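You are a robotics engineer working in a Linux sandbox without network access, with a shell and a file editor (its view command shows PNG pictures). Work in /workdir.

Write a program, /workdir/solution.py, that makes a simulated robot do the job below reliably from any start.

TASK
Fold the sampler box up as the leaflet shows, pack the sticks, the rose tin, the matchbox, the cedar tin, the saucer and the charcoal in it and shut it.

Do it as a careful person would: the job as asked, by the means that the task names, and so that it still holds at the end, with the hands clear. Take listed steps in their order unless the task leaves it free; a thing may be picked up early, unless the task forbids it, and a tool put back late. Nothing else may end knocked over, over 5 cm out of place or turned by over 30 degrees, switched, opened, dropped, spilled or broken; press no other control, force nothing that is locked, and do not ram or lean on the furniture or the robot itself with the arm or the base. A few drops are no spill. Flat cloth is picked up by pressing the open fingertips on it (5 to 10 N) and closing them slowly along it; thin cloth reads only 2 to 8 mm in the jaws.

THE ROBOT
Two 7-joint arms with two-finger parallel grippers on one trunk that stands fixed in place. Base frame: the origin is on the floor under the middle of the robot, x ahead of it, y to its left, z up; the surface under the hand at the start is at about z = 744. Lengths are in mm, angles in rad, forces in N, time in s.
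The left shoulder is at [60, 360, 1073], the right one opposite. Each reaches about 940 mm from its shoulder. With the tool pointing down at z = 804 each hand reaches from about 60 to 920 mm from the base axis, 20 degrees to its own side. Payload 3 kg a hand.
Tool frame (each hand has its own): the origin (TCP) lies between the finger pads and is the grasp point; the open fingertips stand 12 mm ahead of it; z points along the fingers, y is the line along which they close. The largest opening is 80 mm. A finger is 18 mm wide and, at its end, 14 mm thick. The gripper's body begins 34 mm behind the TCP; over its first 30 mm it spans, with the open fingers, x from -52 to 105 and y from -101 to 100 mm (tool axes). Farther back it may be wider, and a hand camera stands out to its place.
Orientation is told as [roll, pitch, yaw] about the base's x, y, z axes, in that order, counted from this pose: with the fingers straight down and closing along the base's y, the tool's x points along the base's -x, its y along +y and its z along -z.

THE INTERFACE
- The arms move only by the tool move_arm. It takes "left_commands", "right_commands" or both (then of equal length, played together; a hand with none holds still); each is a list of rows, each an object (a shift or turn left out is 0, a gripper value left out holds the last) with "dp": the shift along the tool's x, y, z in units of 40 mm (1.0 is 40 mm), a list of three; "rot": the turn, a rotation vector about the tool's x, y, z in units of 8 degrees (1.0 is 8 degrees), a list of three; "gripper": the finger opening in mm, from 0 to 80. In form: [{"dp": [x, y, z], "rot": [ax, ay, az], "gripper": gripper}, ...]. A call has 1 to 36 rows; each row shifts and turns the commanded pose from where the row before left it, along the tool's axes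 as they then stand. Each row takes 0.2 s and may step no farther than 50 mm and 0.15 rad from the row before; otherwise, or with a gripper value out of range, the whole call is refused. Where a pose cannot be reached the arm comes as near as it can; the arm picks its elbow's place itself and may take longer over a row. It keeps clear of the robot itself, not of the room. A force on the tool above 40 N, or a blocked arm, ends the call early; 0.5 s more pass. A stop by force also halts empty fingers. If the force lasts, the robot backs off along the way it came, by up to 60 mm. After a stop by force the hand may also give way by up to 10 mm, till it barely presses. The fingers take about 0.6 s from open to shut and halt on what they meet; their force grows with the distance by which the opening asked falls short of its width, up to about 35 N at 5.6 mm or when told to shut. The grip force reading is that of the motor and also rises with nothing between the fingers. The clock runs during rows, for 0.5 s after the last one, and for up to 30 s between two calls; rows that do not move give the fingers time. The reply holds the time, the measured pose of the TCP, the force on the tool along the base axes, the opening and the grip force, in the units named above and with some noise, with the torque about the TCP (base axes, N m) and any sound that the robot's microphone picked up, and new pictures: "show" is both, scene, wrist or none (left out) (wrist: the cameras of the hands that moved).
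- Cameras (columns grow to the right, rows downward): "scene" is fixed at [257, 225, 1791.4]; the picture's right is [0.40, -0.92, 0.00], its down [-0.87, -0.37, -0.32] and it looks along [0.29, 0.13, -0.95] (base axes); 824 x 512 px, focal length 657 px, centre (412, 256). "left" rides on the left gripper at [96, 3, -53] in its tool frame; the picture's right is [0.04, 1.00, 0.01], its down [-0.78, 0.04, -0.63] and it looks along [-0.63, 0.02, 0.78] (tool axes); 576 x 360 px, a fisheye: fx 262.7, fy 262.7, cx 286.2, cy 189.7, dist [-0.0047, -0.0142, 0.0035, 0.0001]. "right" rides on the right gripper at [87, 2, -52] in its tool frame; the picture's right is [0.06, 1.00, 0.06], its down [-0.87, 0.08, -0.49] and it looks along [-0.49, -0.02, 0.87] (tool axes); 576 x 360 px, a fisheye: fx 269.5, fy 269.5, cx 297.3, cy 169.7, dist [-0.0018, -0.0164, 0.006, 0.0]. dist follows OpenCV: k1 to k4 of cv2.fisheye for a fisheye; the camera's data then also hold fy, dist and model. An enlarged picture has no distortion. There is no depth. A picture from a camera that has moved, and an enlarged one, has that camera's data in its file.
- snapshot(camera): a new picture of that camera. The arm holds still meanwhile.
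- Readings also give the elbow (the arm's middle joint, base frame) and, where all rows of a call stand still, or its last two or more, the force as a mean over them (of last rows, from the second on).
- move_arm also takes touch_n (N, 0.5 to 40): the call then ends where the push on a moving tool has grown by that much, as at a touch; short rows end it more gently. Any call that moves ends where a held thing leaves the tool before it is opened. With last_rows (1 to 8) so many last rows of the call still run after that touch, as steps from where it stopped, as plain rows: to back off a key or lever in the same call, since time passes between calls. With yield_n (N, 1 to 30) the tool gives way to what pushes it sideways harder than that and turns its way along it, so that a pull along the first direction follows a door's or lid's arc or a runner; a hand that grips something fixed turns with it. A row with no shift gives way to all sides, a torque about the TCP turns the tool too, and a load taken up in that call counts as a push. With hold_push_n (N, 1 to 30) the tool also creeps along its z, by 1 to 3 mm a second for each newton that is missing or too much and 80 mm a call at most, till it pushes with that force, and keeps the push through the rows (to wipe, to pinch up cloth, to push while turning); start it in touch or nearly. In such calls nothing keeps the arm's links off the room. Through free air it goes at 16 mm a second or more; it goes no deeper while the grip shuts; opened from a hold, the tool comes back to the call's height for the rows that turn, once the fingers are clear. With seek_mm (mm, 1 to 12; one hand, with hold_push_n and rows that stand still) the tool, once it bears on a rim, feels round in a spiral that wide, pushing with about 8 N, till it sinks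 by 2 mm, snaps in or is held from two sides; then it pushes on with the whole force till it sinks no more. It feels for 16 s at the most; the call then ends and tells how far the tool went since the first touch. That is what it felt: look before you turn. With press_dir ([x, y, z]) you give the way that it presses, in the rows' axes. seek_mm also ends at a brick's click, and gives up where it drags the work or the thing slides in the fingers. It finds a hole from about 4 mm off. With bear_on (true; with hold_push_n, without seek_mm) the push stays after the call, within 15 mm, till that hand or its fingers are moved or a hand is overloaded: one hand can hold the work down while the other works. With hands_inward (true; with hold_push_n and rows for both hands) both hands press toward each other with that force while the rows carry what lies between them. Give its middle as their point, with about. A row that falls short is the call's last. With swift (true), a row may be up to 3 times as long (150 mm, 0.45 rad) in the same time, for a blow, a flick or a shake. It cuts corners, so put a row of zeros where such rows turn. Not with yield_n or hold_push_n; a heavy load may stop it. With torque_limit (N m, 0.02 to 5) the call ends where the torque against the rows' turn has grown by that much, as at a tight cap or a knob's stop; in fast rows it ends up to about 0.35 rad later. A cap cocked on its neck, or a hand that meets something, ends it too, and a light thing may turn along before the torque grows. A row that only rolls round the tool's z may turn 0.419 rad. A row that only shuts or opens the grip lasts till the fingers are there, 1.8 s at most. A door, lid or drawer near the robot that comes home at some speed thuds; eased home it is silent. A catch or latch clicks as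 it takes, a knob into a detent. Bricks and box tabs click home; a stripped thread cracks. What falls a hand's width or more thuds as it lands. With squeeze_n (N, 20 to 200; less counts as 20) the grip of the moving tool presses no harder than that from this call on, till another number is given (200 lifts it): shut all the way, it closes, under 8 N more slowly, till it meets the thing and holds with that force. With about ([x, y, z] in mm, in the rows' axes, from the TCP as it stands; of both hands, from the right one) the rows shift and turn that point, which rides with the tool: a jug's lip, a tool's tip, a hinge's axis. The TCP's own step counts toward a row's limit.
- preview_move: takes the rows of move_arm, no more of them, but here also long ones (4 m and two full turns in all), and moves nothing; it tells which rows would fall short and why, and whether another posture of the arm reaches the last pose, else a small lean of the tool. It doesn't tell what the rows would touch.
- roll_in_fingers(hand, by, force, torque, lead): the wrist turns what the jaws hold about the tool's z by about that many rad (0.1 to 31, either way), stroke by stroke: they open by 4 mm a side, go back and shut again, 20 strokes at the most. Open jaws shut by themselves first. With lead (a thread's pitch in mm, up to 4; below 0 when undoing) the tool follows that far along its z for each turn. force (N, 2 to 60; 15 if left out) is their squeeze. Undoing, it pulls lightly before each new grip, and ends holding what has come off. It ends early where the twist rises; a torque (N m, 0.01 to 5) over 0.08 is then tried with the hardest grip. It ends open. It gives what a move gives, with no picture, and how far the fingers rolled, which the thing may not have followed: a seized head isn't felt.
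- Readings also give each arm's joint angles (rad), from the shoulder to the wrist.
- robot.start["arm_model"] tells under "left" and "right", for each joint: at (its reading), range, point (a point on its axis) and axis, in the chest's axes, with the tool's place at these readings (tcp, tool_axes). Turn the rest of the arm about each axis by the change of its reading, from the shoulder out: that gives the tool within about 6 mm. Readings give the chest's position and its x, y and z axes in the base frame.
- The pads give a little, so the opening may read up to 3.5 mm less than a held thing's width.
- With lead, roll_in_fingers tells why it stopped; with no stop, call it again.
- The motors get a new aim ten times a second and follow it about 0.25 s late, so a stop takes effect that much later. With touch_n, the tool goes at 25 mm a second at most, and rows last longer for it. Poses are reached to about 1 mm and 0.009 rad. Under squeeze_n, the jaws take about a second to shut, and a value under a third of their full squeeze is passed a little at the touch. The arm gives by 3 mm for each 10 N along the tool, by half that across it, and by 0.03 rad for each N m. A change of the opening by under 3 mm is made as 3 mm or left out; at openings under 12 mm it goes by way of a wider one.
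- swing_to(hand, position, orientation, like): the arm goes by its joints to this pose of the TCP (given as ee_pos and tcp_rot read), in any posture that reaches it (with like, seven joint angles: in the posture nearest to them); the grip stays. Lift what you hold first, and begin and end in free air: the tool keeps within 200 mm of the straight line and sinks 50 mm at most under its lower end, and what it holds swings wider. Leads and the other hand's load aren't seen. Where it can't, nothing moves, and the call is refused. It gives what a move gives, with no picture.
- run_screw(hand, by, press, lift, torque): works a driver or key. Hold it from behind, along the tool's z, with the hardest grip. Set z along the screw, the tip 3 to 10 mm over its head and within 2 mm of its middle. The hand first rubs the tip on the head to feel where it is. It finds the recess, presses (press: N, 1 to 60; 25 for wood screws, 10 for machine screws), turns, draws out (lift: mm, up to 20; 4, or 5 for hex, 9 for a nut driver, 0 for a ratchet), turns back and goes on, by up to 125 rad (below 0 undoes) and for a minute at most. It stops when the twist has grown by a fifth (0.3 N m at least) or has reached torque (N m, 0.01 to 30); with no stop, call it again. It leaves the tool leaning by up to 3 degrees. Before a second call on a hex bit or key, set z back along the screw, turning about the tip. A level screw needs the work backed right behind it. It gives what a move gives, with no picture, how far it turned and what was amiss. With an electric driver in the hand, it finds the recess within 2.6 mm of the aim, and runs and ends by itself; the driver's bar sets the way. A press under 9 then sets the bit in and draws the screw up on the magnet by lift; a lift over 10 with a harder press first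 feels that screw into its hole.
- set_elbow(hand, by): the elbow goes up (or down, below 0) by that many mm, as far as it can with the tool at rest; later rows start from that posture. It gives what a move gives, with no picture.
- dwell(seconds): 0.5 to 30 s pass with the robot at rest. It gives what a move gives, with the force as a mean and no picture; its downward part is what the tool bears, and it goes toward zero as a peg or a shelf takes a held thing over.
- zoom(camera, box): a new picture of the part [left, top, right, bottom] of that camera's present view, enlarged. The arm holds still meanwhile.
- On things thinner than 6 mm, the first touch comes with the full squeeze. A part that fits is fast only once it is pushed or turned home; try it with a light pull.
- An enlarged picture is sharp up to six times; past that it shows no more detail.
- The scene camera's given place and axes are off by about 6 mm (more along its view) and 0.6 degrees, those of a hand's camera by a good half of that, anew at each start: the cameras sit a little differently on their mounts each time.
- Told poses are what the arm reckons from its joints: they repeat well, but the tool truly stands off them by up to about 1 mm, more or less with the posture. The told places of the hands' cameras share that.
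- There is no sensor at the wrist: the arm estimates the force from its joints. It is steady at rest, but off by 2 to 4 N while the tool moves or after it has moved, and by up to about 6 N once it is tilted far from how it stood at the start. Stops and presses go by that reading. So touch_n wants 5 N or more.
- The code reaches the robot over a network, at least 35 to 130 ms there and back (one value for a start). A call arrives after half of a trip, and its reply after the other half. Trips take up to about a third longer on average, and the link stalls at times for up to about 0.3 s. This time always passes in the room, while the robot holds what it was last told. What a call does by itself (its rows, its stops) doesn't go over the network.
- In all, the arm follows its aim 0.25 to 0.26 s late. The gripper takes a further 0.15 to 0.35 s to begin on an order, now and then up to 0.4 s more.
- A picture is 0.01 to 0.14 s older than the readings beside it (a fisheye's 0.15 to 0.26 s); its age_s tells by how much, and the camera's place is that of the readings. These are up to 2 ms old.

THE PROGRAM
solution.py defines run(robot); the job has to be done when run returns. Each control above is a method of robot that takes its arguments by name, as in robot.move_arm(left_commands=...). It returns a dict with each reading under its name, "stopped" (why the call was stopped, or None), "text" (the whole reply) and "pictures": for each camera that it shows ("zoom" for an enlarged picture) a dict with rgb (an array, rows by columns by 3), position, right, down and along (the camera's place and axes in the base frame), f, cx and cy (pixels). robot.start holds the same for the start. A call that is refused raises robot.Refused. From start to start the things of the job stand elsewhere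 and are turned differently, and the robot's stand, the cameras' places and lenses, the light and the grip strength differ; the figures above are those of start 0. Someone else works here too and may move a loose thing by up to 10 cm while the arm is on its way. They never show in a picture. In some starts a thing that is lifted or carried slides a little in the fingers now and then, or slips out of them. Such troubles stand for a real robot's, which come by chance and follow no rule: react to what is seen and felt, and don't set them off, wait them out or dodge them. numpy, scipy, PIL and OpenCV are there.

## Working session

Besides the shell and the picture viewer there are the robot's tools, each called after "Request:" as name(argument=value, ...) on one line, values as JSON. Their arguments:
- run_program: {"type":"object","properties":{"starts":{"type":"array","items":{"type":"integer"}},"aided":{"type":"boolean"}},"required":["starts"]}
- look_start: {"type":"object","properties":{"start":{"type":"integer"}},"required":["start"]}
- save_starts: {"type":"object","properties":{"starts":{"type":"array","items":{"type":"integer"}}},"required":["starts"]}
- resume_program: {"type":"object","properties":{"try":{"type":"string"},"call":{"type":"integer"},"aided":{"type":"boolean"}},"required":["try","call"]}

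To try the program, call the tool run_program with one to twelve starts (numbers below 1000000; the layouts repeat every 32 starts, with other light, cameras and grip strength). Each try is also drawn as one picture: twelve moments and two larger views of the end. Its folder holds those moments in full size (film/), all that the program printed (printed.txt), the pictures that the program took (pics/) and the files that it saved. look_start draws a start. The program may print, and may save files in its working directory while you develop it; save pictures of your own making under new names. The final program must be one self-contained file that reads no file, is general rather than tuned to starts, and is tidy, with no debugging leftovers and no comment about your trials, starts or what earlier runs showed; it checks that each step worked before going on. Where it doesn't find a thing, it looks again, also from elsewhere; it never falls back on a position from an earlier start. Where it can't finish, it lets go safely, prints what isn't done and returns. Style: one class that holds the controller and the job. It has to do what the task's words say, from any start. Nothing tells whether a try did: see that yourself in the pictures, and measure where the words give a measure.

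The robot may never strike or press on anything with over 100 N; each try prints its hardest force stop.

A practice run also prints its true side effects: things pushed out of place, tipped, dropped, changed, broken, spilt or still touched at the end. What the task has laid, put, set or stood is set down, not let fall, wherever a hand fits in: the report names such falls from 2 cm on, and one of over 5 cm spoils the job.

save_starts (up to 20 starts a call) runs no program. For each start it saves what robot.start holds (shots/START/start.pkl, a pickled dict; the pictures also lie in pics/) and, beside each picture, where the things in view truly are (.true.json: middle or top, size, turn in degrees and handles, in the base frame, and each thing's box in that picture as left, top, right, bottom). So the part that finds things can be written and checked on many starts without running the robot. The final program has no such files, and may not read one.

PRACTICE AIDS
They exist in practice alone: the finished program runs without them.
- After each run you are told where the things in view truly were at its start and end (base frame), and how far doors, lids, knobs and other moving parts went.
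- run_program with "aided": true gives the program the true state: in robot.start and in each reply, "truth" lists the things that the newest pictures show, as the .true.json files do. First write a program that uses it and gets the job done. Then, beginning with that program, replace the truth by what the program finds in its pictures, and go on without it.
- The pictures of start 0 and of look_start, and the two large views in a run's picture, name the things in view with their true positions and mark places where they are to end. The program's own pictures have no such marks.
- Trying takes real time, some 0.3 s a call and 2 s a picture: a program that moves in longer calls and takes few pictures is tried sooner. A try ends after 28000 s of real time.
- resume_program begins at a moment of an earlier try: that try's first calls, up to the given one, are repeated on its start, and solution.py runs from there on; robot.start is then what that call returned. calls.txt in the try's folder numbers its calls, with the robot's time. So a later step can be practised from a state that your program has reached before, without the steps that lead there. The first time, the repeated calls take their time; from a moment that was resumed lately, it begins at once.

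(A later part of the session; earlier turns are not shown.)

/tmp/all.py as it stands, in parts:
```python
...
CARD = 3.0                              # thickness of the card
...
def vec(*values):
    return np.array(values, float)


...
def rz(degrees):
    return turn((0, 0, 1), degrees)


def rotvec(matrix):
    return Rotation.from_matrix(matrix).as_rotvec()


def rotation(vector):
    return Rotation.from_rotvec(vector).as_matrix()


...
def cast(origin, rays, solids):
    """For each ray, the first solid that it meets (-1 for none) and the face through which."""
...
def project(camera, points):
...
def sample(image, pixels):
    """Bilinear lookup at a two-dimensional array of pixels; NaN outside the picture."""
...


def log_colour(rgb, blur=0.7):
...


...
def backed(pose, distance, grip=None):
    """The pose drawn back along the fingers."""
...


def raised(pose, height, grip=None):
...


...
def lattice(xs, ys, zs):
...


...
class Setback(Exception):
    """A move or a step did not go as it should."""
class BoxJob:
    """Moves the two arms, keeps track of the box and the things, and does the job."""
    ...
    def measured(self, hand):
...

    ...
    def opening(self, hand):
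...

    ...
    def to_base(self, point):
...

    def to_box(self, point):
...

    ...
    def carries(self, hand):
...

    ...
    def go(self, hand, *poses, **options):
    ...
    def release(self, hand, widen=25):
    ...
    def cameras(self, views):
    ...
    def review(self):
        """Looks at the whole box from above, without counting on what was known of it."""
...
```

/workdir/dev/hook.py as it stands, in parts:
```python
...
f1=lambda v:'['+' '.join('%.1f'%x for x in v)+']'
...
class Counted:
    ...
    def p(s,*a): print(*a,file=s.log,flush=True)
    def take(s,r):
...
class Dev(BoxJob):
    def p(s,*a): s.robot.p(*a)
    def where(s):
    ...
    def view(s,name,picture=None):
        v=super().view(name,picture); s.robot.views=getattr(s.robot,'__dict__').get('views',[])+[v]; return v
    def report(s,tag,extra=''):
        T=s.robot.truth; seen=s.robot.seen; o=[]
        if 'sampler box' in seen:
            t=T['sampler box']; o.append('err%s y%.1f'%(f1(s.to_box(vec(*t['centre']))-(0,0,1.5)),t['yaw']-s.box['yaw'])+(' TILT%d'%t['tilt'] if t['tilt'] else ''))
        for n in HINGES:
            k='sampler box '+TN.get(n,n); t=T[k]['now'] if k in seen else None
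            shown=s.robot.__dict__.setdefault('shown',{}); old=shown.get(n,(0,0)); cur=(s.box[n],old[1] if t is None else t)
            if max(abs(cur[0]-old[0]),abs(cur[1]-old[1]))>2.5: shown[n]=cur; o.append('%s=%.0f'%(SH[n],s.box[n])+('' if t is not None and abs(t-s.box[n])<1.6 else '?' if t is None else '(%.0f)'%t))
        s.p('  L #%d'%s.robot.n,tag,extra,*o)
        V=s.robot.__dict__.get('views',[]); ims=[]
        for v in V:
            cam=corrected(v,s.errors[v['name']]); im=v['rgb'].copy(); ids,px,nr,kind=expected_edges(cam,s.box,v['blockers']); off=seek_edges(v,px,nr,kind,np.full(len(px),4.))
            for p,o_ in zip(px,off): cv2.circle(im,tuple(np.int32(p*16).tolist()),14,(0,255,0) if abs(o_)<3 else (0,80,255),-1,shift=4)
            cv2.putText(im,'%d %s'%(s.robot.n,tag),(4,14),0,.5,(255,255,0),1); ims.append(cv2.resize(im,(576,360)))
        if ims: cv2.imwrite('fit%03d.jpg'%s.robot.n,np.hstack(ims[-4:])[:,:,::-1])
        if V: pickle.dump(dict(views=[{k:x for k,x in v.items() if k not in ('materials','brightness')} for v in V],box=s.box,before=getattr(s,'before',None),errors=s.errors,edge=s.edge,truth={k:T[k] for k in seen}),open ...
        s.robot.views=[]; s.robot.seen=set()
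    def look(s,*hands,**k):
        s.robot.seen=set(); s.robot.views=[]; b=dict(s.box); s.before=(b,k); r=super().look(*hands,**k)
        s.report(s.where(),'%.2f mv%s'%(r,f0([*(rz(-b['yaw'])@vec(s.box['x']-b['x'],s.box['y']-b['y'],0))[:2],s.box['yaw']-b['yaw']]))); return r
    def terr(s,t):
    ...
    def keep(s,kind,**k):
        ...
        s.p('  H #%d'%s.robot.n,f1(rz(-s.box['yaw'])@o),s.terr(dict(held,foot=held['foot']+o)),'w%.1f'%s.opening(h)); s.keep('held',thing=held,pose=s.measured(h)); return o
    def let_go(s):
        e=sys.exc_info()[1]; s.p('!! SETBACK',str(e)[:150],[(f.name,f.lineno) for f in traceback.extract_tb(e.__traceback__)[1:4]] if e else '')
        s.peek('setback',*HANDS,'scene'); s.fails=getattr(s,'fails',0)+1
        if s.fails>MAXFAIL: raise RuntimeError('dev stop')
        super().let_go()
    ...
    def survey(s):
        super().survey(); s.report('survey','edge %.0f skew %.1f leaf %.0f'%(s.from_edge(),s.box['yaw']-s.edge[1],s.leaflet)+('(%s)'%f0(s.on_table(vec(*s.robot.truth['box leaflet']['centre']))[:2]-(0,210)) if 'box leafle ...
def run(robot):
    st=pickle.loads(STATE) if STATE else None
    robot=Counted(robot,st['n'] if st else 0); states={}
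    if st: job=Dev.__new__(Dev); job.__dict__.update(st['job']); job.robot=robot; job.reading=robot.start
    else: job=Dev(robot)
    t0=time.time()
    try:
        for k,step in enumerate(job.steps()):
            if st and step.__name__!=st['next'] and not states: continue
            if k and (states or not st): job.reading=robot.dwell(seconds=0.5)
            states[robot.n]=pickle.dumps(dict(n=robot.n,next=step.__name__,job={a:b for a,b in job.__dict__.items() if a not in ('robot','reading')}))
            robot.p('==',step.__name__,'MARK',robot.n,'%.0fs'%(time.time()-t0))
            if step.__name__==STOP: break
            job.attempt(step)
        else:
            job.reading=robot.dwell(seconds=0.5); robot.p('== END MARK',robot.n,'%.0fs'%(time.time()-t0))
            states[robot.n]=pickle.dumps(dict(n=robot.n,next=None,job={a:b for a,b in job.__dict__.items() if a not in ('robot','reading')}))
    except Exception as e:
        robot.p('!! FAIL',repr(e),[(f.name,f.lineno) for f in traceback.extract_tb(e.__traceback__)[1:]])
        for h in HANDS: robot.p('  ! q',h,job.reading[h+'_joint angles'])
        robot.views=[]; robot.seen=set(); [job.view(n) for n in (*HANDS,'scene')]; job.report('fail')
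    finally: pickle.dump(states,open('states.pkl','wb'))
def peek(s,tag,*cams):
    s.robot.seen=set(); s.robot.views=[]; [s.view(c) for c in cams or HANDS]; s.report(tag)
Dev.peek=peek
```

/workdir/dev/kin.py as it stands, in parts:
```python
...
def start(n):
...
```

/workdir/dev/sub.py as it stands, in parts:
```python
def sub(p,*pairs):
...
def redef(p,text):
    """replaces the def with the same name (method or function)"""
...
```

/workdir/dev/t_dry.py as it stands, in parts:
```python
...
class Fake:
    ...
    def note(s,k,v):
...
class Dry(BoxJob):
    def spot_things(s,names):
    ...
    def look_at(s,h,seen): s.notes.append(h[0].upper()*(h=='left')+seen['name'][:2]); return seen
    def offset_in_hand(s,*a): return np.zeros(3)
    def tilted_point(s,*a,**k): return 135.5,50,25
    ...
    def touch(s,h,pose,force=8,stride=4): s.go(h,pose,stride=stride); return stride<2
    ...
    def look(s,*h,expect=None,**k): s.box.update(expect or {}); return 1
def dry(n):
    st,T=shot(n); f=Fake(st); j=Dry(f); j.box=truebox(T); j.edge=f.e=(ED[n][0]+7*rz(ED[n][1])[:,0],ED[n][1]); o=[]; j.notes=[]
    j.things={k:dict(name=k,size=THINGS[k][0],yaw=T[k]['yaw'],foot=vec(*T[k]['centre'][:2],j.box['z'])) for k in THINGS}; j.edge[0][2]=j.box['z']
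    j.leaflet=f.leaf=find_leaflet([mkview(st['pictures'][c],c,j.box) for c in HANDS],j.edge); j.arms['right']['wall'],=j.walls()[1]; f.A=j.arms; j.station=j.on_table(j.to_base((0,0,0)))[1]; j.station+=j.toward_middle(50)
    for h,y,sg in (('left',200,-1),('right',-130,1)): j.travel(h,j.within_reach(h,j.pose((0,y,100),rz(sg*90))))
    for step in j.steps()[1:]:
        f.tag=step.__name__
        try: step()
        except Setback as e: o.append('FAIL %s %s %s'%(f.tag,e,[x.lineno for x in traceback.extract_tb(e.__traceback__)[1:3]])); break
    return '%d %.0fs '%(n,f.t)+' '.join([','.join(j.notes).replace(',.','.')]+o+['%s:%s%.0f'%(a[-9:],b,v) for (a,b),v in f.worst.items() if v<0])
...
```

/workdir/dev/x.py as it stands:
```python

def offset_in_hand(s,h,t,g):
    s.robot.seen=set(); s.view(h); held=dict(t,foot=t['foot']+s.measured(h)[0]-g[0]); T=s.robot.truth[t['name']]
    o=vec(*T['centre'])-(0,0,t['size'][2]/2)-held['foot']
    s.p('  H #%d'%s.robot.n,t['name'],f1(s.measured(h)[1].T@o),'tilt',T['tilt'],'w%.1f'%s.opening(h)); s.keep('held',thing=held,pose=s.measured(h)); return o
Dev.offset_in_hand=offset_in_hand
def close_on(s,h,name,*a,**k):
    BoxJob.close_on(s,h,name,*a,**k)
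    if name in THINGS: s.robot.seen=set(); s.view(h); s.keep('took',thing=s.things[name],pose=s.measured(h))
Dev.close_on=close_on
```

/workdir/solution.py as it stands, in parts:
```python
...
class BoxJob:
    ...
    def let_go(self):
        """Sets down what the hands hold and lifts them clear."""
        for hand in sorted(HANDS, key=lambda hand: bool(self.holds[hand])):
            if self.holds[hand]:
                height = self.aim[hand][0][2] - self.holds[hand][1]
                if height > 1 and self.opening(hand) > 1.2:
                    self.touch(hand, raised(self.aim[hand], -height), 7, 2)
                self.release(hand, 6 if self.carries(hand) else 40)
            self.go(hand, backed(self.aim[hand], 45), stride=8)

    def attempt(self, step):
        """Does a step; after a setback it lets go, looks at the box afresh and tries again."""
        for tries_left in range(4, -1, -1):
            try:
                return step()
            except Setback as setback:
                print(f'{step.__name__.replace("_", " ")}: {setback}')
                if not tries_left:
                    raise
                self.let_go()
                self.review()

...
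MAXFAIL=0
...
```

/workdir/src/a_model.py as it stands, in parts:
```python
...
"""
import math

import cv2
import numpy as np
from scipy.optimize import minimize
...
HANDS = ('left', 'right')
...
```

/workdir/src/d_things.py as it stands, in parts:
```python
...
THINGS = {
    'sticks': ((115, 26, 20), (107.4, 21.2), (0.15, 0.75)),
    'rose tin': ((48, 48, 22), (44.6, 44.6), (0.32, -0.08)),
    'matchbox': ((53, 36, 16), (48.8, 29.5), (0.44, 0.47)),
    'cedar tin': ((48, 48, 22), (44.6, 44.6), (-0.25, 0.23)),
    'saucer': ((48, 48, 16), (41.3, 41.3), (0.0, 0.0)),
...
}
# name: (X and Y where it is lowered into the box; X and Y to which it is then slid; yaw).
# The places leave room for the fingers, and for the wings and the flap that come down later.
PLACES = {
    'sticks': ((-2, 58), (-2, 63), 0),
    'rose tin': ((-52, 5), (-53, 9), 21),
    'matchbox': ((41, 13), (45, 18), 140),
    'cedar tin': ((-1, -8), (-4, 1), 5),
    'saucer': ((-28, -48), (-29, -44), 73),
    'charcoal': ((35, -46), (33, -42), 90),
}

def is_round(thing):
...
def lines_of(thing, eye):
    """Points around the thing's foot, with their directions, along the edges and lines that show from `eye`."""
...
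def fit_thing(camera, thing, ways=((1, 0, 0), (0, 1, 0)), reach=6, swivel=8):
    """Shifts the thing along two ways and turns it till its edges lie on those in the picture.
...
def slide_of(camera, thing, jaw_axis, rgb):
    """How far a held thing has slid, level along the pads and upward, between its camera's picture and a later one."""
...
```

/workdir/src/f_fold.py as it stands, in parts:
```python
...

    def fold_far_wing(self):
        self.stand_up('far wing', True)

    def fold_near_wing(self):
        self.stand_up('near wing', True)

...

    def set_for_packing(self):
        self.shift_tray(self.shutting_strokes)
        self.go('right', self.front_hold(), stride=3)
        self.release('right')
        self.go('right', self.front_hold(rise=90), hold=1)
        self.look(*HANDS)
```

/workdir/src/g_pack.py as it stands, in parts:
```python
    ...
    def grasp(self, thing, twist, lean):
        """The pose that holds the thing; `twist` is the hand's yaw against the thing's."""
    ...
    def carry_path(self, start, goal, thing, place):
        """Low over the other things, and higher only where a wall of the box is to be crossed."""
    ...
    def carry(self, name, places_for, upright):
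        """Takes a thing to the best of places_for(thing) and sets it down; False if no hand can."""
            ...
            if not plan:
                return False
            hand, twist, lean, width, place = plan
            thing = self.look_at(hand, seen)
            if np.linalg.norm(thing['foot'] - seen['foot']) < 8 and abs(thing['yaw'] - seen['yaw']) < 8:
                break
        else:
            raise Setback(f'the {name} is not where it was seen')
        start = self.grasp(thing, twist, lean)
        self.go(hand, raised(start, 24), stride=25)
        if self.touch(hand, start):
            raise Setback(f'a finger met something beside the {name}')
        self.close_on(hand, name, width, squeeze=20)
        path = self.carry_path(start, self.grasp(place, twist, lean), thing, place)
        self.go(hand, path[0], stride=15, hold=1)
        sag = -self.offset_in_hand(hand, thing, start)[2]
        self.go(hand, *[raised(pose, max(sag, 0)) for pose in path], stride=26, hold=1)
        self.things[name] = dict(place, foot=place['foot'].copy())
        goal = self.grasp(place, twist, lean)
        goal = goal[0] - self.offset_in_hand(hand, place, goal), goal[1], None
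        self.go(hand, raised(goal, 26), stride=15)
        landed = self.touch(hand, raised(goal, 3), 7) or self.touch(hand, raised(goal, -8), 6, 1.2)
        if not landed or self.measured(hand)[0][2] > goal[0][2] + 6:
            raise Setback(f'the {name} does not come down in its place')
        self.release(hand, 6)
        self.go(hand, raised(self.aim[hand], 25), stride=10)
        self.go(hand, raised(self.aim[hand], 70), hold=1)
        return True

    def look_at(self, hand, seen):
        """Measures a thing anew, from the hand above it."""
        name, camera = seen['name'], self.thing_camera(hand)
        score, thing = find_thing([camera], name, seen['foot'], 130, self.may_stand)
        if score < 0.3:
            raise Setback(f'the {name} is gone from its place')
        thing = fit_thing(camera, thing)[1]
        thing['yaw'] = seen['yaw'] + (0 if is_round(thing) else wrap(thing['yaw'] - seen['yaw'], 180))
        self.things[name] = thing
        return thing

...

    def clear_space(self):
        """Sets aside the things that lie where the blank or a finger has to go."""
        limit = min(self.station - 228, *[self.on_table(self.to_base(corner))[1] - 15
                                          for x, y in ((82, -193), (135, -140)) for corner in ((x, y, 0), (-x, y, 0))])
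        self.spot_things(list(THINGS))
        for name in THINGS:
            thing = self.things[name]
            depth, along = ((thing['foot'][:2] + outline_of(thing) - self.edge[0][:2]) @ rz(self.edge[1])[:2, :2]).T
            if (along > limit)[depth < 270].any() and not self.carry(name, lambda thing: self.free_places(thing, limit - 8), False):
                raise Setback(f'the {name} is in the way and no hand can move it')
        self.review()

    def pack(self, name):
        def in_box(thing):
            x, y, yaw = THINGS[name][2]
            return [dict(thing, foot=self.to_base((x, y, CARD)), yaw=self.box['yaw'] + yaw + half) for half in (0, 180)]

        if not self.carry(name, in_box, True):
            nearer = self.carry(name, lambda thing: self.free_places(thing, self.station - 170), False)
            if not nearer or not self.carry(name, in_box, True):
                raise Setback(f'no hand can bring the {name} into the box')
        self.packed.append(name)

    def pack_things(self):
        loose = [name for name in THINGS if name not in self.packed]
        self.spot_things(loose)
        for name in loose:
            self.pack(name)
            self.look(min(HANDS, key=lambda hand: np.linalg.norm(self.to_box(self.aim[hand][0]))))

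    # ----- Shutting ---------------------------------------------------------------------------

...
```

Request:
resume_program(try="074_start21", call=295, aided=true)

```text
start 21: the program ran to its end; ended at 421 s after 15 calls; force stops 0; side effects: none; picture: runs/076_start21/film.png
truly, at the start (base frame, mm): sampler box middle [635.0, -20.0, 747.0], turned -4.0 degrees; sticks middle [550.0, -409.0, 756.0], turned -29.0 degrees; sampler box inside top [635.0, -18.0, 749.0], turned -4.0 degrees; rose tin middle [682.0, -443.0, 757.0], turned 38.0 degrees; matchbox middle [483.0, -472.0, 754.0], turned -109.0 degrees; cedar tin middle [712.0, -346.0, 757.0], turned 123.0 degrees; saucer middle [565.0, -300.0, 754.0], turned -157.0 degrees; charcoal middle [839.0, -440.0, 756.0], turned 105.0 degrees; sampler box left side middle [524.0, -12.0, 747.0], turned to 0.0 degrees (shut 90.0, open 0.0); sampler box left front ear middle [516.0, -124.0, 747.0], turned to -0.0 degrees (shut 90.0, open 0.0); sampler box left back ear middle [532.0, 99.0, 747.0], turned to 0.0 degrees (shut 90.0, open 0.0); sampler box front wall middle [627.0, -131.0, 747.0], turned to -0.0 degrees (shut 90.0, open 0.0); sampler box wall top middle [625.0, -158.0, 747.0], turned to -0.0 degrees (shut 90.0, open 0.0); sampler box inner wall middle [623.0, -186.0, 747.0], turned to 0.0 degrees (shut 90.0, open 0.0); sampler box back wall middle [643.0, 91.0, 747.0], turned to -0.0 degrees (shut 90.0, open 0.0); sampler box left lid wing middle [550.0, 208.0, 747.0], turned to 0.0 degrees (shut 90.0, open 0.0)
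truly, at the end (base frame, mm): sampler box middle [566.0, -7.0, 747.0], turned -10.0 degrees; sticks middle [550.0, -409.0, 756.0], turned -29.0 degrees; sampler box inside top [566.0, -5.0, 749.0], turned -10.0 degrees; rose tin middle [682.0, -443.0, 757.0], turned 38.0 degrees; matchbox middle [483.0, -472.0, 754.0], turned -109.0 degrees; cedar tin middle [712.0, -346.0, 757.0], turned 123.0 degrees; saucer middle [565.0, -300.0, 754.0], turned -157.0 degrees; charcoal middle [839.0, -440.0, 756.0], turned 105.0 degrees; green leaf bowl middle [625.0, 468.0, 761.0], turned -119.0 degrees; sampler box lid flap middle [618.0, 297.0, 776.0], turned to 56.1 degrees (shut 90.0, open 0.0); brown smoke-fall cone middle [661.0, 730.0, 766.0], turned 81.0 degrees; sampler box left lid wing middle [523.0, 223.0, 773.0], turned to 91.5 degrees (shut 90.0, open 0.0); yellow leaf bowl middle [717.0, 453.0, 761.0], turned -84.0 degrees; box leaflet middle [881.0, -90.0, 879.0], turned -99.0 degrees
truly, parts that move: sampler box left side turns from 90 (shut) to 0 (open) degrees: 0 at the start, 0 to 89.2 on the way, 89.2 at the end; sampler box left front ear turns from 90 (shut) to 0 (open) degrees: -0 at the start, -0 to -0 on the way, -0 at the end; sampler box left back ear turns from 90 (shut) to 0 (open) degrees: 0 at the start, 0 to 96.2 on the way, 96.2 at the end; sampler box front wall turns from 90 (shut) to 0 (open) degrees: -0 at the start, -0 to 89.4 on the way, 89.4 at the end; sampler box wall top turns from 90 (shut) to 0 (open) degrees: -0 at the start, -0 to 88.9 on the way, 88.9 at the end; sampler box inner wall turns from 90 (shut) to 0 (open) degrees: 0 at the start, 0 to 90.3 on the way, 90.3 at the end; sampler box back wall turns from 90 (shut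) to 0 (open) degrees: -0 at the start, -0 to -0 on the way, -0 at the end; sampler box left lid wing turns from 90 (shut) to 0 (open) degrees: 0 at the start, 0 to 91.5 on the way, 91.5 at the end
```

```bash
cd /workdir; dev/py <<'EOF'
from sub import *
sub('src/d_things.py',
'''# name: (X and Y where it is lowered into the box; X and Y to which it is then slid; yaw).''',
'''# name: (X and Y in the box; yaw; how far beside that place it is lowered, clear of its neighbours).''',
'''    'sticks': ((-2, 58), (-2, 63), 0),
    'rose tin': ((-52, 5), (-53, 9), 21),
    'matchbox': ((41, 13), (45, 18), 140),
    'cedar tin': ((-1, -8), (-4, 1), 5),
    'saucer': ((-28, -48), (-29, -44), 73),
    'charcoal': ((35, -46), (33, -42), 90),
''',
'''    'sticks': ((-2, 63), 0, (0, -5)),
    'rose tin': ((-53, 9), 21, (1, -4)),
    'matchbox': ((45, 18), 140, (-4, -5)),
    'cedar tin': ((-4, 1), 5, (3, -9)),
    'saucer': ((-29, -44), 73, (1, -4)),
    'charcoal': ((33, -42), 90, (2, -4)),
''')
redef('src/d_things.py','''def fit_thing(camera, thing):
    """Shifts and turns the thing till its edges lie on those in the picture.

    Returns how clear these edges are, from 0 to 1, and the thing.
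    """
    points, directions = lines_of(thing, camera['position'])
    shown = cast(camera['position'], thing['foot'] + points - camera['position'], camera['blockers'])[0] < 0
    points, directions = points[shown], directions[shown]
    if len(points) < 10:
        return 0.0, thing
    tangents = project(camera, thing['foot'] + points + directions) - project(camera, thing['foot'] + points)
    normals = tangents[:, ::-1] * (1, -1) / np.linalg.norm(tangents, axis=1, keepdims=True)
    scale = camera['f'] / np.linalg.norm(thing['foot'] - camera['position'])
    colour = log_colour(camera['rgb'])
    best = np.zeros(3)
    for step, shifts, turns in ((1.0, range(-6, 7), range(-8, 9, 2)), (0.3, range(-4, 5), range(-6, 7, 2))):
        trials = best + step * lattice(shifts, shifts, (0,) if is_round(thing) else turns)
        turned = points @ rotation(np.outer(np.radians(-trials[:, 2]), (0, 0, 1)))
        pixels = project(camera, (thing['foot'] + trials * (1, 1, 0))[:, None] + turned)
        probe = normals * max(1.2, 0.7 * step * scale)
        across = np.array([sample(colour, pixels + side * probe) for side in (-1, 0, 1)])
        contrast = np.linalg.norm(np.nan_to_num(np.diff(across, axis=0)), axis=-1).sum(0)
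        scores = (contrast / (contrast + 0.25)).mean(1)
        best = trials[scores.argmax()]
    return scores.max(), dict(thing, foot=thing['foot'] + best * (1, 1, 0), yaw=thing['yaw'] + best[2])
''')
sub('src/g_pack.py',
'''        path = self.carry_path(start, self.grasp(place, twist, lean), thing, place)
        self.go(hand, path[0], stride=15, hold=1)
        sag = -self.offset_in_hand(hand, thing, start)[2]
        self.go(hand, *[raised(pose, max(sag, 0)) for pose in path], stride=26, hold=1)
        self.things[name] = dict(place, foot=place['foot'].copy())
        goal = self.grasp(place, twist, lean)
        goal = goal[0] - self.offset_in_hand(hand, place, goal), goal[1], None
        self.go(hand, raised(goal, 26), stride=15)
        landed = self.touch(hand, raised(goal, 3), 7) or self.touch(hand, raised(goal, -8), 6, 1.2)
        if not landed or self.measured(hand)[0][2] > goal[0][2] + 6:
            raise Setback(f'the {name} does not come down in its place')
        self.release(hand, 6)
        self.go(hand, raised(self.aim[hand], 25), stride=10)
        self.go(hand, raised(self.aim[hand], 70), hold=1)
        return True
''',
'''        taken = *self.cameras([self.view(hand)]), thing, start[1][:, 1]
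        aside = place.pop('aside', 0)
        position, axes, _ = self.grasp(place, twist, lean)
        path = self.carry_path(start, (position + aside, axes), thing, place)
        self.go(hand, path[0], stride=15, hold=1)
        sag = -self.slide_in_hand(hand, taken)[2]
        self.go(hand, *[raised(pose, max(sag, 0)) for pose in path], stride=26, hold=1)
        self.set_down(hand, (position - self.slide_in_hand(hand, taken), axes, None), aside)
        self.things[name] = place
        return True

    def set_down(self, hand, goal, aside):
        """Lowers what the hand holds beside its place, brings it over just clear of the ground and lets it down."""
        beside = goal[0] + aside, goal[1]
        self.go(hand, raised(beside, 28), stride=15)
        if self.touch(hand, raised(beside, 3), 7) and self.measured(hand)[0][2] > goal[0][2] + 8:
            raise Setback(f'the {self.holds[hand][0]} does not come down in its place')
        self.go(hand, raised(beside, 3), raised(goal, 3), stride=3)
        self.touch(hand, raised(goal, -8), 6, 1.2)
        self.release(hand, 4)
        self.go(hand, raised(self.aim[hand], 25), stride=10)
        self.go(hand, raised(self.aim[hand], 70), hold=1)
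''',
'''            x, y, yaw = THINGS[name][2]
            return [dict(thing, foot=self.to_base((x, y, CARD)), yaw=self.box['yaw'] + yaw + half) for half in (0, 180)]
''',
'''            point, yaw, aside = PLACES[name]
            return [dict(thing, foot=self.to_base((*point, CARD)), yaw=self.box['yaw'] + yaw + half,
                         aside=rz(self.box['yaw'])[:, :2] @ aside) for half in (0, 180)]
''')
s=open('../src/g_pack.py').read(); a=s.index('    def offset_in_hand'); b=s.index('    def clear_space')
s=s[:a]+'''    def slide_in_hand(self, hand, taken):
        """How far the held thing has slid since it was taken."""
        camera, thing, jaw_axis = taken
        if self.opening(hand) < thing['size'][1] - 8:
            raise Setback(f'the {thing["name"]} slipped out of the fingers')
        (along, up, _), _ = slide_of(camera, thing, jaw_axis, self.view(hand)['rgb'])
        return along * np.cross(self.aim[hand][1][:, 1], (0, 0, 1)) + vec(0, 0, up)

'''+s[b:]
open('../src/g_pack.py','w').write(s)
s=open('hook.py').read(); a=s.index('    def offset_in_hand'); b=s.index('    def let_go')
s=s[:a]+'''    def close_on(s,h,*a,**k):
        super().close_on(h,*a,**k); s.took=s.measured(h)
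    def slide_in_hand(s,h,taken):
        s.robot.seen=set(); o=super().slide_in_hand(h,taken); t=taken[1]; p,R=s.measured(h); Q=R@s.took[1].T
        held=dict(t,foot=p+Q@(t['foot']-s.took[0]),yaw=t['yaw']+np.degrees(rotvec(Q)[2]))
        s.p('  H #%d'%s.robot.n,f1(rz(-s.box['yaw'])@o),s.terr(dict(held,foot=held['foot']+o)),'w%.1f'%s.opening(h)); s.keep('held',thing=held,pose=s.measured(h)); return o
'''+s[b:]
open('hook.py','w').write(s)
sub('dev/t_dry.py','def offset_in_hand(s,*a): return np.zeros(3)','def slide_in_hand(s,*a): return np.zeros(3)\n    def view(s,*a): return None\n    def cameras(s,v): return v')
open('x.py','w').write('')
EOF
MF=0 dev/build 074_start21 295 && echo ok
```

```text
ok
```

Request:
resume_program(try="074_start21", call=295, aided=true)

```text
start 21: the program ran to its end; ended at 570 s after 131 calls; force stops 0; side effects: none; picture: runs/077_start21/film.png
truly, at the start (base frame, mm): sampler box middle [635.0, -20.0, 747.0], turned -4.0 degrees; sticks middle [550.0, -409.0, 756.0], turned -29.0 degrees; sampler box inside top [635.0, -18.0, 749.0], turned -4.0 degrees; rose tin middle [682.0, -443.0, 757.0], turned 38.0 degrees; matchbox middle [483.0, -472.0, 754.0], turned -109.0 degrees; cedar tin middle [712.0, -346.0, 757.0], turned 123.0 degrees; saucer middle [565.0, -300.0, 754.0], turned -157.0 degrees; charcoal middle [839.0, -440.0, 756.0], turned 105.0 degrees; sampler box left side middle [524.0, -12.0, 747.0], turned to 0.0 degrees (shut 90.0, open 0.0); sampler box left front ear middle [516.0, -124.0, 747.0], turned to -0.0 degrees (shut 90.0, open 0.0); sampler box left back ear middle [532.0, 99.0, 747.0], turned to 0.0 degrees (shut 90.0, open 0.0); sampler box front wall middle [627.0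, -131.0, 747.0], turned to -0.0 degrees (shut 90.0, open 0.0); sampler box wall top middle [625.0, -158.0, 747.0], turned to -0.0 degrees (shut 90.0, open 0.0); sampler box inner wall middle [623.0, -186.0, 747.0], turned to 0.0 degrees (shut 90.0, open 0.0); sampler box back wall middle [643.0, 91.0, 747.0], turned to -0.0 degrees (shut 90.0, open 0.0); sampler box left lid wing middle [550.0, 208.0, 747.0], turned to 0.0 degrees (shut 90.0, open 0.0)
truly, at the end (base frame, mm): sampler box middle [566.0, -7.0, 747.0], turned -10.0 degrees; sticks middle [575.0, 56.0, 759.0], turned -10.0 degrees; sampler box inside top [566.0, -5.0, 749.0], turned -10.0 degrees; rose tin middle [514.0, 12.0, 760.0], turned -11.0 degrees; matchbox middle [614.0, 2.0, 757.0], turned -50.0 degrees; cedar tin middle [561.0, -5.0, 760.0], turned 43.0 degrees; saucer middle [529.0, -45.0, 757.0], turned -169.0 degrees; charcoal middle [639.0, -396.0, 756.0], turned 109.0 degrees; sampler box front wall middle [551.0, -92.0, 772.0], turned to 89.4 degrees (shut 90.0, open 0.0); sampler box wall top middle [552.0, -89.0, 797.0], turned to 88.9 degrees (shut 90.0, open 0.0); sampler box inner wall middle [552.0, -85.0, 772.0], turned to 90.3 degrees (shut 90.0, open 0.0); sampler box right side middle [651.0, -22.0, 772.0], turned to 89.2 degrees (shut 90.0, open 0.0); green leaf bowl middle [625.0, 468.0, 761.0], turned -119.0 degrees; box leaflet middle [881.0, -90.0, 879.0], turned -99.0 degrees; sampler box left side middle [480.0, 8.0, 772.0], turned to 89.2 degrees (shut 90.0, open 0.0); sampler box right back ear middle [638.0, 63.0, 772.0], turned to 95.1 degrees (shut 90.0, open 0.0)
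truly, parts that move: sampler box left side turns from 90 (shut) to 0 (open) degrees: 0 at the start, 0 to 89.2 on the way, 89.2 at the end; sampler box left front ear turns from 90 (shut) to 0 (open) degrees: -0 at the start, -0 to 89.6 on the way, 89.6 at the end; sampler box left back ear turns from 90 (shut) to 0 (open) degrees: 0 at the start, 0 to 96.2 on the way, 94.8 at the end; sampler box front wall turns from 90 (shut) to 0 (open) degrees: -0 at the start, -0 to 89.4 on the way, 89.4 at the end; sampler box wall top turns from 90 (shut) to 0 (open) degrees: -0 at the start, -0 to 88.9 on the way, 88.9 at the end; sampler box inner wall turns from 90 (shut) to 0 (open) degrees: 0 at the start, 0 to 90.3 on the way, 90.3 at the end; sampler box back wall turns from 90 (shut) to 0 (open) degrees: -0 at the start, -0 to 0.5 on the way, 0.5 at the end; sampler box left lid wing turns from 90 (shut) to 0 (open) degrees: 0 at the start, 0 to 91.5 on the way, 91.5 at the end
pack things: something slipped out of the fingers
```

```bash
cd /workdir; dev/lg
```

```text
#### runs/077_start21
== pack_things MARK 295 0s
  S #307 sti[1.6 -1.1 -0.1]y0 ros[1.8 -2.0 -0.1] mat[-1.5 -0.6 -0.1]y0 ced[1.6 0.6 -0.1] sau[-0.2 -0.6 -0.1] cha[1.9 -0.7 -0.1]y-0
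  A #310 r sti[0.5 -0.7 -0.1]y0 mv1
  H #316 [-0.0 0.0 0.0] sti[0.3 -1.1 -0.1]y0 w25.0
  H #318 [-0.0 0.0 0.0] sti[0.8 -1.3 0.3]y-0 w25.0
  P #326 sti[1.4 -0.3 -0.1]y-0
  L #327 pack_things:5 0.85 mv[-1 0 -0] err[2.1 -0.9 -0.6] y0.1 FW=89 WT=90 IW=90 lid=4? flap=56? NS=89 NFE=90? NBE=95 NWg=91? FS=89 FFE=90 FBE=95 FWg=91?
  A #331 r ros[0.7 -1.5 -0.1] mv1
  H #337 [0.0 0.0 0.0] ros[0.6 -0.8 -0.6] w47.4
  H #339 [0.0 0.0 0.0] ros[0.3 -0.8 -0.1] w47.4
  P #347 ros[0.6 -0.3 -0.1]
  L #348 pack_things:5 0.84 mv[1 -1 0] err[1.3 -0.2 -0.6] y-0.1
  A #351 r mat[1.7 0.3 -0.1]y-0 mv3
  H #357 [0.0 0.0 0.0] mat[0.1 0.0 -0.4]y-0 w35.5
  H #359 [-1.1 0.9 -5.4] mat[1.0 -1.0 1.2]y-0 TILT2 w35.2
  P #367 mat[2.1 -1.1 -0.1]y-0
  L #368 pack_things:5 0.80 mv[-1 0 0] err[1.9 -0.4 -0.6] y-0.1
  A #372 r ced[0.3 -0.9 -0.1] mv2
  H #378 [0.0 0.0 0.0] ced[-0.3 -1.3 0.0] w47.0
  H #380 [0.0 0.0 0.0] ced[0.9 -0.9 0.2] w47.0
  P #388 ced[0.6 -0.3 -0.1]
  L #389 pack_things:5 0.75 mv[1 1 0] err[1.3 -1.4 -0.6] y-0.1 NFE=90
  A #392 r sau[0.8 -0.7 -0.1] mv1
  H #398 [0.0 0.0 0.0] sau[0.1 -1.5 0.1] w47.0
  H #400 [0.0 0.0 0.0] sau[0.6 -1.3 0.1] w47.0
  P #408 sau[0.4 -1.1 -0.1]
  L #409 pack_things:5 0.98 mv[0 0 0] err[1.3 -1.6 -0.6] y-0.1
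  A #413 r cha[-0.7 -1.1 -0.1]y0 mv3
  H #419 [0.0 0.0 0.0] cha[0.0 -1.4 0.4]y-0 w50.9
!! SETBACK something slipped out of the fingers [('pack_things', 1708), ('pack', 1907), ('pack', 1699)]
  L #423 setback  err[1.3 -1.6 -0.6] y-0.1
!! FAIL RuntimeError('dev stop') [('attempt', 1804), ('let_go', 1904)]
  ! q left [-2.498, 1.004, 2.025, 2.667, -0.918, 1.251, 0.192]
  ! q right [-0.588, 0.604, 0.553, 2.194, -0.586, 0.374, -0.276]
  L #426 fail  err[1.3 -1.6 -0.6] y-0.1
pack things: something slipped out of the fingers
```

```bash
cd /workdir; M=1 T=18 dev/lg; tail -8 runs/077_start21/calls.txt | cut -c1-250
```

```text
#### runs/077_start21
  P #408 sau[0.4 -1.1 -0.1]
  L #409 pack_things:5 0.98 mv[0 0 0] err[1.3 -1.6 -0.6] y-0.1
    m #411 reach_for:20 r[333 -386 99] F[0 0 1] w50.9 c761
    m #411 travel r[333 -386 99] F[0 0 1] w50.9 [-0.4 0.9 0.5 1.3 -0.4 0.9 -0.2] [347 -454 1198]
    m #412 reach_for:21 r[333 -386 96] F[0 -0 1] w75.8 c760
  A #413 r cha[-0.7 -1.1 -0.1]y0 mv3
    m #414 carry:14 r[347 -379 31] F[0 0 1] w75.8 c755
    m #415 carry:15 r[346 -380 7] F[1 -0 1] w75.8 c755
    m #416 carry:17 r[346 -380 7] F[1 -0 1] w50.9 c755
    m #418 carry:22 r[347 -380 40] F[-0 2 1] w50.9 c754
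  H #419 [0.0 0.0 0.0] cha[0.0 -1.4 0.4]y-0 w50.9
    m #420 carry:24 r[117 -314 39] F[1 -0 1] w26.2 c705
!! SETBACK something slipped out of the fingers [('pack_things', 1708), ('pack', 1907), ('pack', 1699)]
  L #423 setback  err[1.3 -1.6 -0.6] y-0.1
!! FAIL RuntimeError('dev stop') [('attempt', 1804), ('let_go', 1904)]
  ! q left [-2.498, 1.004, 2.025, 2.667, -0.918, 1.251, 0.192]
  ! q right [-0.588, 0.604, 0.553, 2.194, -0.586, 0.374, -0.276]
  L #426 fail  err[1.3 -1.6 -0.6] y-0.1
pack things: something slipped out of the fingers
419 565.5 s snapshot
420 569.1 s move_arm
421 569.2 s snapshot
422 569.2 s snapshot
423 569.3 s snapshot
424 569.5 s snapshot
425 569.5 s snapshot
426 569.6 s snapshot
```

```bash
cd /workdir; cat > src/h_main.py <<'EOF'

    # ----- The whole job ----------------------------------------------------------------------

    def let_go(self):
        """Sets down what the hands hold and lifts them clear."""
        for hand in sorted(HANDS, key=lambda hand: bool(self.holds[hand])):
            if self.holds[hand]:
                height = self.aim[hand][0][2] - self.holds[hand][1]
                if height > 1 and self.opening(hand) > 1.2:
                    self.touch(hand, raised(self.aim[hand], -height), 7, 2)
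                self.release(hand, 6 if self.carries(hand) else 40)
            if self.box and self.aim[hand][0][2] < self.box['z'] + 200:
                self.go(hand, backed(self.aim[hand], 45), stride=8)

    def attempt(self, name, step, tries=5):
        """Does a step; after a setback it lets go, looks at the box afresh and tries again."""
        for count in range(tries):
            try:
                if count:
                    self.let_go()
                if count and self.leaflet is not None:
                    self.review()
                step()
                return True
            except (Setback, self.robot.Refused) as setback:
                self.report(name, setback)
        return False

    def report(self, name, setback):
        print(f'{name}: {setback}')

    def steps(self):
        return {
            'find the blank': self.survey,
            'clear space': self.clear_space,
            'raise the near side': self.raise_near_side,
            'raise the far side': self.raise_far_side,
            'fold the front ears': self.fold_front_ears,
            'roll the front wall': self.roll_front_wall,
            'lock the front wall': self.lock_front_wall,
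            'fold the back ears': self.fold_back_ears,
            'raise the back wall': self.raise_back_wall,
            'lay the lid flat': self.lay_lid_flat,
            'fold the far wing': partial(self.stand_up, 'far wing', True),
            'fold the near wing': partial(self.stand_up, 'near wing', True),
            'fold the flap': partial(self.stand_up, 'flap', False),
            'set the box ready': self.set_for_packing,
            **{f'pack the {name}': partial(self.pack, name) for name in THINGS},
            'shut the lid': self.shut_lid,
        }

    def work(self):
        steps = self.steps()
        for name in list(steps):
            if not self.attempt(name, steps[name]):
                print('Not done: ' + ', '.join(steps) + '.')
                with suppress(Setback, self.robot.Refused):
                    self.let_go()
                return
            del steps[name]


def run(robot):
    BoxJob(robot).work()
EOF
dev/py <<'EOF'
from sub import *
sub('src/a_model.py','import math\n','import math\nfrom contextlib import suppress\nfrom functools import partial\n')
s=open('../src/f_fold.py').read(); a=s.index('    def fold_far_wing'); b=s.index('    def set_for_packing')
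s=s[:a]+s[b:]; s=s.rstrip('\n')+'\n        self.things.clear()\n'
open('../src/f_fold.py','w').write(s)
s=open('../src/g_pack.py').read(); a=s.index('    def pack_things'); b=s.index('    # ----- Shutting')
open('../src/g_pack.py','w').write(s[:a]+s[b:])
sub('src/g_pack.py','''        if not self.carry(name, in_box, True):
''','''        if name not in self.things:
            self.spot_things([name for name in THINGS if name not in self.packed])
        if not self.carry(name, in_box, True):
''','''        self.packed.append(name)
''','''        self.packed.append(name)
        self.look(min(HANDS, key=lambda hand: np.linalg.norm(self.to_box(self.aim[hand][0]))))
''','''        start = self.grasp(thing, twist, lean)
        self.go(hand, raised(start, 24), stride=25)
''','''        del self.things[name]
        start = self.grasp(thing, twist, lean)
        self.go(hand, raised(start, 24), stride=25)
''','''        if score < 0.3:
            raise Setback(f'the {name} is gone''','''        if score < 0.3:
            del self.things[name]
            raise Setback(f'the {name} is gone''')
s=open('hook.py').read()
a=s.index('    def let_go'); b=s.index('    def pack(')
s=s[:a]+'''    def report(s,name,e):
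        print(name,e); s.p('!! SETBACK',str(e)[:150],[(f.name,f.lineno) for f in traceback.extract_tb(e.__traceback__)[1:] if f.lineno<Counted.take.__code__.co_firstlineno][:4])
        if s.box: s.peek('setback',*HANDS,'scene')
        s.fails=getattr(s,'fails',0)+1
        if s.fails>MAXFAIL: raise RuntimeError('dev stop')
'''+s[b:]
s=s.replace("def report(s,tag,extra='')","def note(s,tag,extra='')").replace("s.report(s.where()","s.note(s.where()").replace("s.report('survey'","s.note('survey'").replace("job.report('fail')","job.note('fail')").replace("s.report(tag)","s.note(tag)")
s=s.replace("for k,step in enumerate(job.steps()):","for k,(name,step) in enumerate(job.steps().items()):\n            key=name.replace(' the ',' ').replace(' ','_')").replace('step.__name__','key').replace('job.attempt(step)',"if not job.attempt(name,step): raise RuntimeError('gave up')")
open('hook.py','w').write(s)
sub('dev/t_dry.py','''for step in j.steps()[1:]:
        f.tag=step.__name__''','''for f.tag,step in list(j.steps().items())[1:]:
        if f.tag.startswith('pack') and not j.things: j.things=kept
        kept=dict(j.things)''')
EOF
grep -n "report" dev/hook.py | cut -c1-80; MF=2 dev/build 074_start21 295 pack_sticks && echo ok
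```

```text
84:    def report(s,name,e):
ok
```

Request:
resume_program(try="074_start21", call=295, aided=true)

```text
start 21: the simulator could not run this start; take another
```

```bash
cd /workdir; FROM=pack_saucer dev/lg
```

```text
#### runs/077_start21
pack things: something slipped out of the fingers
```

```bash
cd /workdir; ls runs | tail -3; df -h . | tail -1; du -sh runs; free -m | head -2
```

```text
075_start21
076_start21
077_start21
/dev/vda        252G  2.7G   79G   4% /
1.1G	runs
               total        used        free      shared  buff/cache   available
Mem:            3984         321        3532          13         354        3663
```

Request:
resume_program(try="074_start21", call=295, aided=true)

```text
start 21: the program ran to its end; ended at 644 s after 190 calls; force stops 0; side effects: none; picture: runs/079_start21/film.png
truly, at the start (base frame, mm): sampler box middle [635.0, -20.0, 747.0], turned -4.0 degrees; sticks middle [550.0, -409.0, 756.0], turned -29.0 degrees; sampler box inside top [635.0, -18.0, 749.0], turned -4.0 degrees; rose tin middle [682.0, -443.0, 757.0], turned 38.0 degrees; matchbox middle [483.0, -472.0, 754.0], turned -109.0 degrees; cedar tin middle [712.0, -346.0, 757.0], turned 123.0 degrees; saucer middle [565.0, -300.0, 754.0], turned -157.0 degrees; charcoal middle [839.0, -440.0, 756.0], turned 105.0 degrees; sampler box left side middle [524.0, -12.0, 747.0], turned to 0.0 degrees (shut 90.0, open 0.0); sampler box left front ear middle [516.0, -124.0, 747.0], turned to -0.0 degrees (shut 90.0, open 0.0); sampler box left back ear middle [532.0, 99.0, 747.0], turned to 0.0 degrees (shut 90.0, open 0.0); sampler box front wall middle [627.0, -131.0, 747.0], turned to -0.0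 degrees (shut 90.0, open 0.0); sampler box wall top middle [625.0, -158.0, 747.0], turned to -0.0 degrees (shut 90.0, open 0.0); sampler box inner wall middle [623.0, -186.0, 747.0], turned to 0.0 degrees (shut 90.0, open 0.0); sampler box back wall middle [643.0, 91.0, 747.0], turned to -0.0 degrees (shut 90.0, open 0.0); sampler box left lid wing middle [550.0, 208.0, 747.0], turned to 0.0 degrees (shut 90.0, open 0.0)
truly, at the end (base frame, mm): sampler box middle [566.0, -14.0, 747.0], turned -10.0 degrees; sampler box back wall middle [582.0, 73.0, 772.0], turned to 86.9 degrees (shut 90.0, open 0.0); sampler box lid middle [567.0, -6.0, 805.0], turned to 87.3 degrees (shut 90.0, open 0.0); sampler box left back ear middle [523.0, 79.0, 772.0], turned to 89.4 degrees (shut 90.0, open 0.0); sampler box wall top middle [551.0, -96.0, 797.0], turned to 89.4 degrees (shut 90.0, open 0.0); sampler box lid flap middle [553.0, -87.0, 793.0], turned to 90.5 degrees (shut 90.0, open 0.0); sampler box front wall middle [550.0, -99.0, 772.0], turned to 89.4 degrees (shut 90.0, open 0.0); sampler box left lid wing middle [486.0, 4.0, 786.0], turned to 90.6 degrees (shut 90.0, open 0.0); sampler box right lid wing middle [647.0, -25.0, 786.0], turned to 90.3 degrees (shut 90.0, open 0.0); sampler box left front ear middle [494.0, -85.0, 772.0], turned to 89.6 degrees (shut 90.0, open 0.0); sampler box left side middle [481.0, 2.0, 772.0], turned to 89.2 degrees (shut 90.0, open 0.0); sampler box right side middle [651.0, -29.0, 772.0], turned to 89.2 degrees (shut 90.0, open 0.0); box leaflet middle [881.0, -90.0, 879.0], turned -99.0 degrees; green leaf bowl middle [624.0, 469.0, 761.0], turned -119.0 degrees; yellow leaf bowl middle [717.0, 453.0, 761.0], turned -84.0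 degrees; pink leaf bowl middle [801.0, 440.0, 761.0], turned -134.0 degrees
truly, parts that move: sampler box left side turns from 90 (shut) to 0 (open) degrees: 0 at the start, 0 to 133.8 on the way, 89.2 at the end; sampler box left front ear turns from 90 (shut) to 0 (open) degrees: -0 at the start, -0 to 109.3 on the way, 89.6 at the end; sampler box left back ear turns from 90 (shut) to 0 (open) degrees: 0 at the start, 0 to 172 on the way, 89.4 at the end; sampler box front wall turns from 90 (shut) to 0 (open) degrees: -0 at the start, -0 to 90.8 on the way, 89.4 at the end; sampler box wall top turns from 90 (shut) to 0 (open) degrees: -0 at the start, -0 to 98.8 on the way, 89.4 at the end; sampler box inner wall turns from 90 (shut) to 0 (open) degrees: 0 at the start, 0 to 107.7 on the way, 89.8 at the end; sampler box back wall turns from 90 (shut) to 0 (open) degrees: -0 at the start, -2.4 to 90.7 on the way, 86.9 at the end; sampler box left lid wing turns from 90 (shut) to 0 (open) degrees: 0 at the start, 0 to 172 on the way, 90.6 at the end
shut the lid stopped in row 5 (right hand): the arm was blocked; the commanded pose is now the measured one
shut the lid stopped in row 6 (right hand): the arm was blocked; the commanded pose is now the measured one
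shut the lid stopped in row 2 (right hand): the arm was blocked; the commanded pose is now the measured one
```

```bash
cd /workdir; FROM=pack_saucer dev/lg | head -24;  FROM=shut_lid M=1 dev/lg | head -40
```

```text
#### runs/079_start21
== pack_saucer MARK 383 93s
  A #386 r sau[0.9 -0.8 -0.1] mv1
  H #392 [0.0 0.0 0.0] sau[0.5 -1.3 0.5] w46.7
  H #394 [0.0 0.0 0.0] sau[1.0 -0.6 0.2] w46.7
  L #402 pack:13 0.96 mv[-0 -0 0] err[0.8 -1.5 -0.6] y-0.2
  P #403 sau[0.6 -1.2 -0.1]
== pack_charcoal MARK 404 114s
  A #408 r cha[-1.0 -1.5 -0.1]y0 mv3
  H #414 [0.0 0.0 0.0] cha[-1.3 -0.6 -0.2]y0 w50.9
  H #416 [-0.0 0.4 0.0] cha[0.1 -1.7 -0.6]y0 w50.9
  A #426 r cha[0.7 -0.9 -0.1]y0 mv1
  H #432 [-0.0 -0.0 0.0] cha[0.6 -0.9 0.2]y0 w33.0
  H #434 [-0.0 -0.0 0.0] cha[0.4 -0.4 0.0]y-0 w33.0
  L #442 pack:13 0.79 mv[0 0 -0] err[0.7 -2.0 -0.6] y-0.1
  P #443 sti[1.4 -0.3 -0.1]y-0 ros[-0.3 -1.7 -0.1] mat[1.6 -1.2 -0.1]y-0 ced[1.2 -0.9 -0.1] sau[0.6 -1.2 -0.1] cha[1.3 -0.4 -0.1]y-0
== shut_lid MARK 444 156s
  L #451 shut_lid:10 0.91 mv[-0 -1 -0] err[0.7 -0.9 -0.6] y-0.1 flap=55
  L #460 shut_lid:18 0.63 mv[2 -0 0] err[-0.8 -0.8 -0.6] y-0.4 BW=92 lid=53(51)
  L #466 shut_lid:23 0.64 mv[0 -3 -1] err[0.1 0.3 -0.6] y0.3 lid=69
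  ! #469 ['the right forearm leant on something, up to 68 N']
!! SETBACK stopped in row 5 (right hand): the arm was blocked; the commanded pose is now the measured one [('shut_lid', 1764), ('go', 900), ('move', 889)]
  L #472 setback  err[0.0 -4.8 -0.6] y0.3 BW=91(87) lid=69(87) flap=53(90) NBE=96(89) NWg=92 FBE=97(89) FWg=93(90)
  ! #474 ['the right forearm leant on something, up to 13 N']
#### runs/079_start21
== shut_lid MARK 444 156s
    m #445 shut_lid:6 r[33 -42 128] F[1 1 -1] w37.1 c487
    m #446 travel r[-0 -77 131] F[2 0 1] w37.1 [-0.7 0.7 1.2 2.4 0.5 0.1 -1.6] [276 -455 1299]
    m #447 shut_lid:7 r[-0 -77 96] F[1 -0 1] w60.2 c532
    m #448 travel l[0 357 129] F[-0 0 0] w79.7 [-1.3 1.1 1.3 2.0 -0.7 1.0 0.2] [222 611 1204]
    m #449 shut_lid:9 l[-0 357 129] F[0 -0 1] w13.8 c409
  L #451 shut_lid:10 0.91 mv[-0 -1 -0] err[0.7 -0.9 -0.6] y-0.1 flap=55
    m #452 shut_lid:11 r[-0 -77 62] F[1 0 2] w60.2 c404
    m #453 shut_lid:12 r[0 -77 58] F[-0 -1 15] w59.8 c403
    m #454 shut_lid:13 l[-0 358 23] F[2 -2 0] w13.8 r[0 -77 58] F[-0 -1 15] w59.8 c425
    m #455 shut_lid:14 l[-0 330 21] F[1 2 -1] w13.4 r[0 -77 58] F[-0 -1 15] w59.8 c400
    m #456 shut_lid:15 l[-1 47 189] F[3 0 0] w60.5 r[0 -77 58] F[-0 1 14] w59.8 c125
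    m #457 shut_lid:16 l[-1 54 81] F[3 1 -0] w79.7 r[0 -77 58] F[-0 0 14] w59.8 c151
    m #458 shut_lid:17 l[-1 62 72] F[3 -0 1] w80.0 r[0 -77 58] F[0 0 14] w59.8 c159
  L #460 shut_lid:18 0.63 mv[2 -0 0] err[-0.8 -0.8 -0.6] y-0.4 BW=92 lid=53(51)
    m #461 shut_lid:19 r[-0 -79 60] F[2 0 -0] w60.2 c162
    m #462 shut_lid:20 r[-0 -147 84] F[2 0 1] w60.2 c227
    m #463 shut_lid:21 l[-0 53 54] F[2 -1 2] w80.0 c219
    m #464 shut_lid:22 r[-0 -101 109] F[3 -1 1] w60.2 c200
  L #466 shut_lid:23 0.64 mv[0 -3 -1] err[0.1 0.3 -0.6] y0.3 lid=69
    m #467 shut_lid:24 r[0 -73 84] F[3 -5 1] w60.2 c168
    m #468 shut_lid:25 l[1 54 41] F[1 5 5] w80.0 r[1 -81 62] F[1 -4 1] w60.2 c159
  ! #469 ['the right forearm leant on something, up to 68 N']
    m #469 shut_lid:27 r[-2 -163 108] F[2 0 -0] w60.2 c242
!! SETBACK stopped in row 5 (right hand): the arm was blocked; the commanded pose is now the measured one [('shut_lid', 1764), ('go', 900), ('move', 889)]
  L #472 setback  err[0.0 -4.8 -0.6] y0.3 BW=91(87) lid=69(87) flap=53(90) NBE=96(89) NWg=92 FBE=97(89) FWg=93(90)
    m #473 let_go:9 l[-1 73 80] F[0 -0 -2] w80.0 c239
  ! #474 ['the right forearm leant on something, up to 13 N']
    m #474 let_go:9 r[-3 -181 130] F[2 1 -0] w60.2 c265
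!! SETBACK stopped in row 6 (right hand): the arm was blocked; the commanded pose is now the measured one [('let_go', 1785), ('go', 900), ('move', 889)]
  L #477 setback  err[0.0 -4.8 -0.6] y0.3
  ! #478 ['the right forearm leant on something, up to 11 N']
    m #478 let_go:9 l[-1 95 119] F[0 -1 -0] w80.0 c268
  ! #479 ['the right forearm leant on something, up to 26 N']
    m #479 let_go:9 r[-2 -181 131] F[2 1 -0] w60.2 c269
!! SETBACK stopped in row 2 (right hand): the arm was blocked; the commanded pose is now the measured one [('let_go', 1785), ('go', 900), ('move', 889)]
  L #482 setback  err[0.0 -4.8 -0.6] y0.3
!! FAIL RuntimeError('dev stop') [('attempt', 1798), ('report', 1924)]
  ! q left [-0.794, 0.997, 1.19, 2.115, -0.681, 0.639, 0.552]
```

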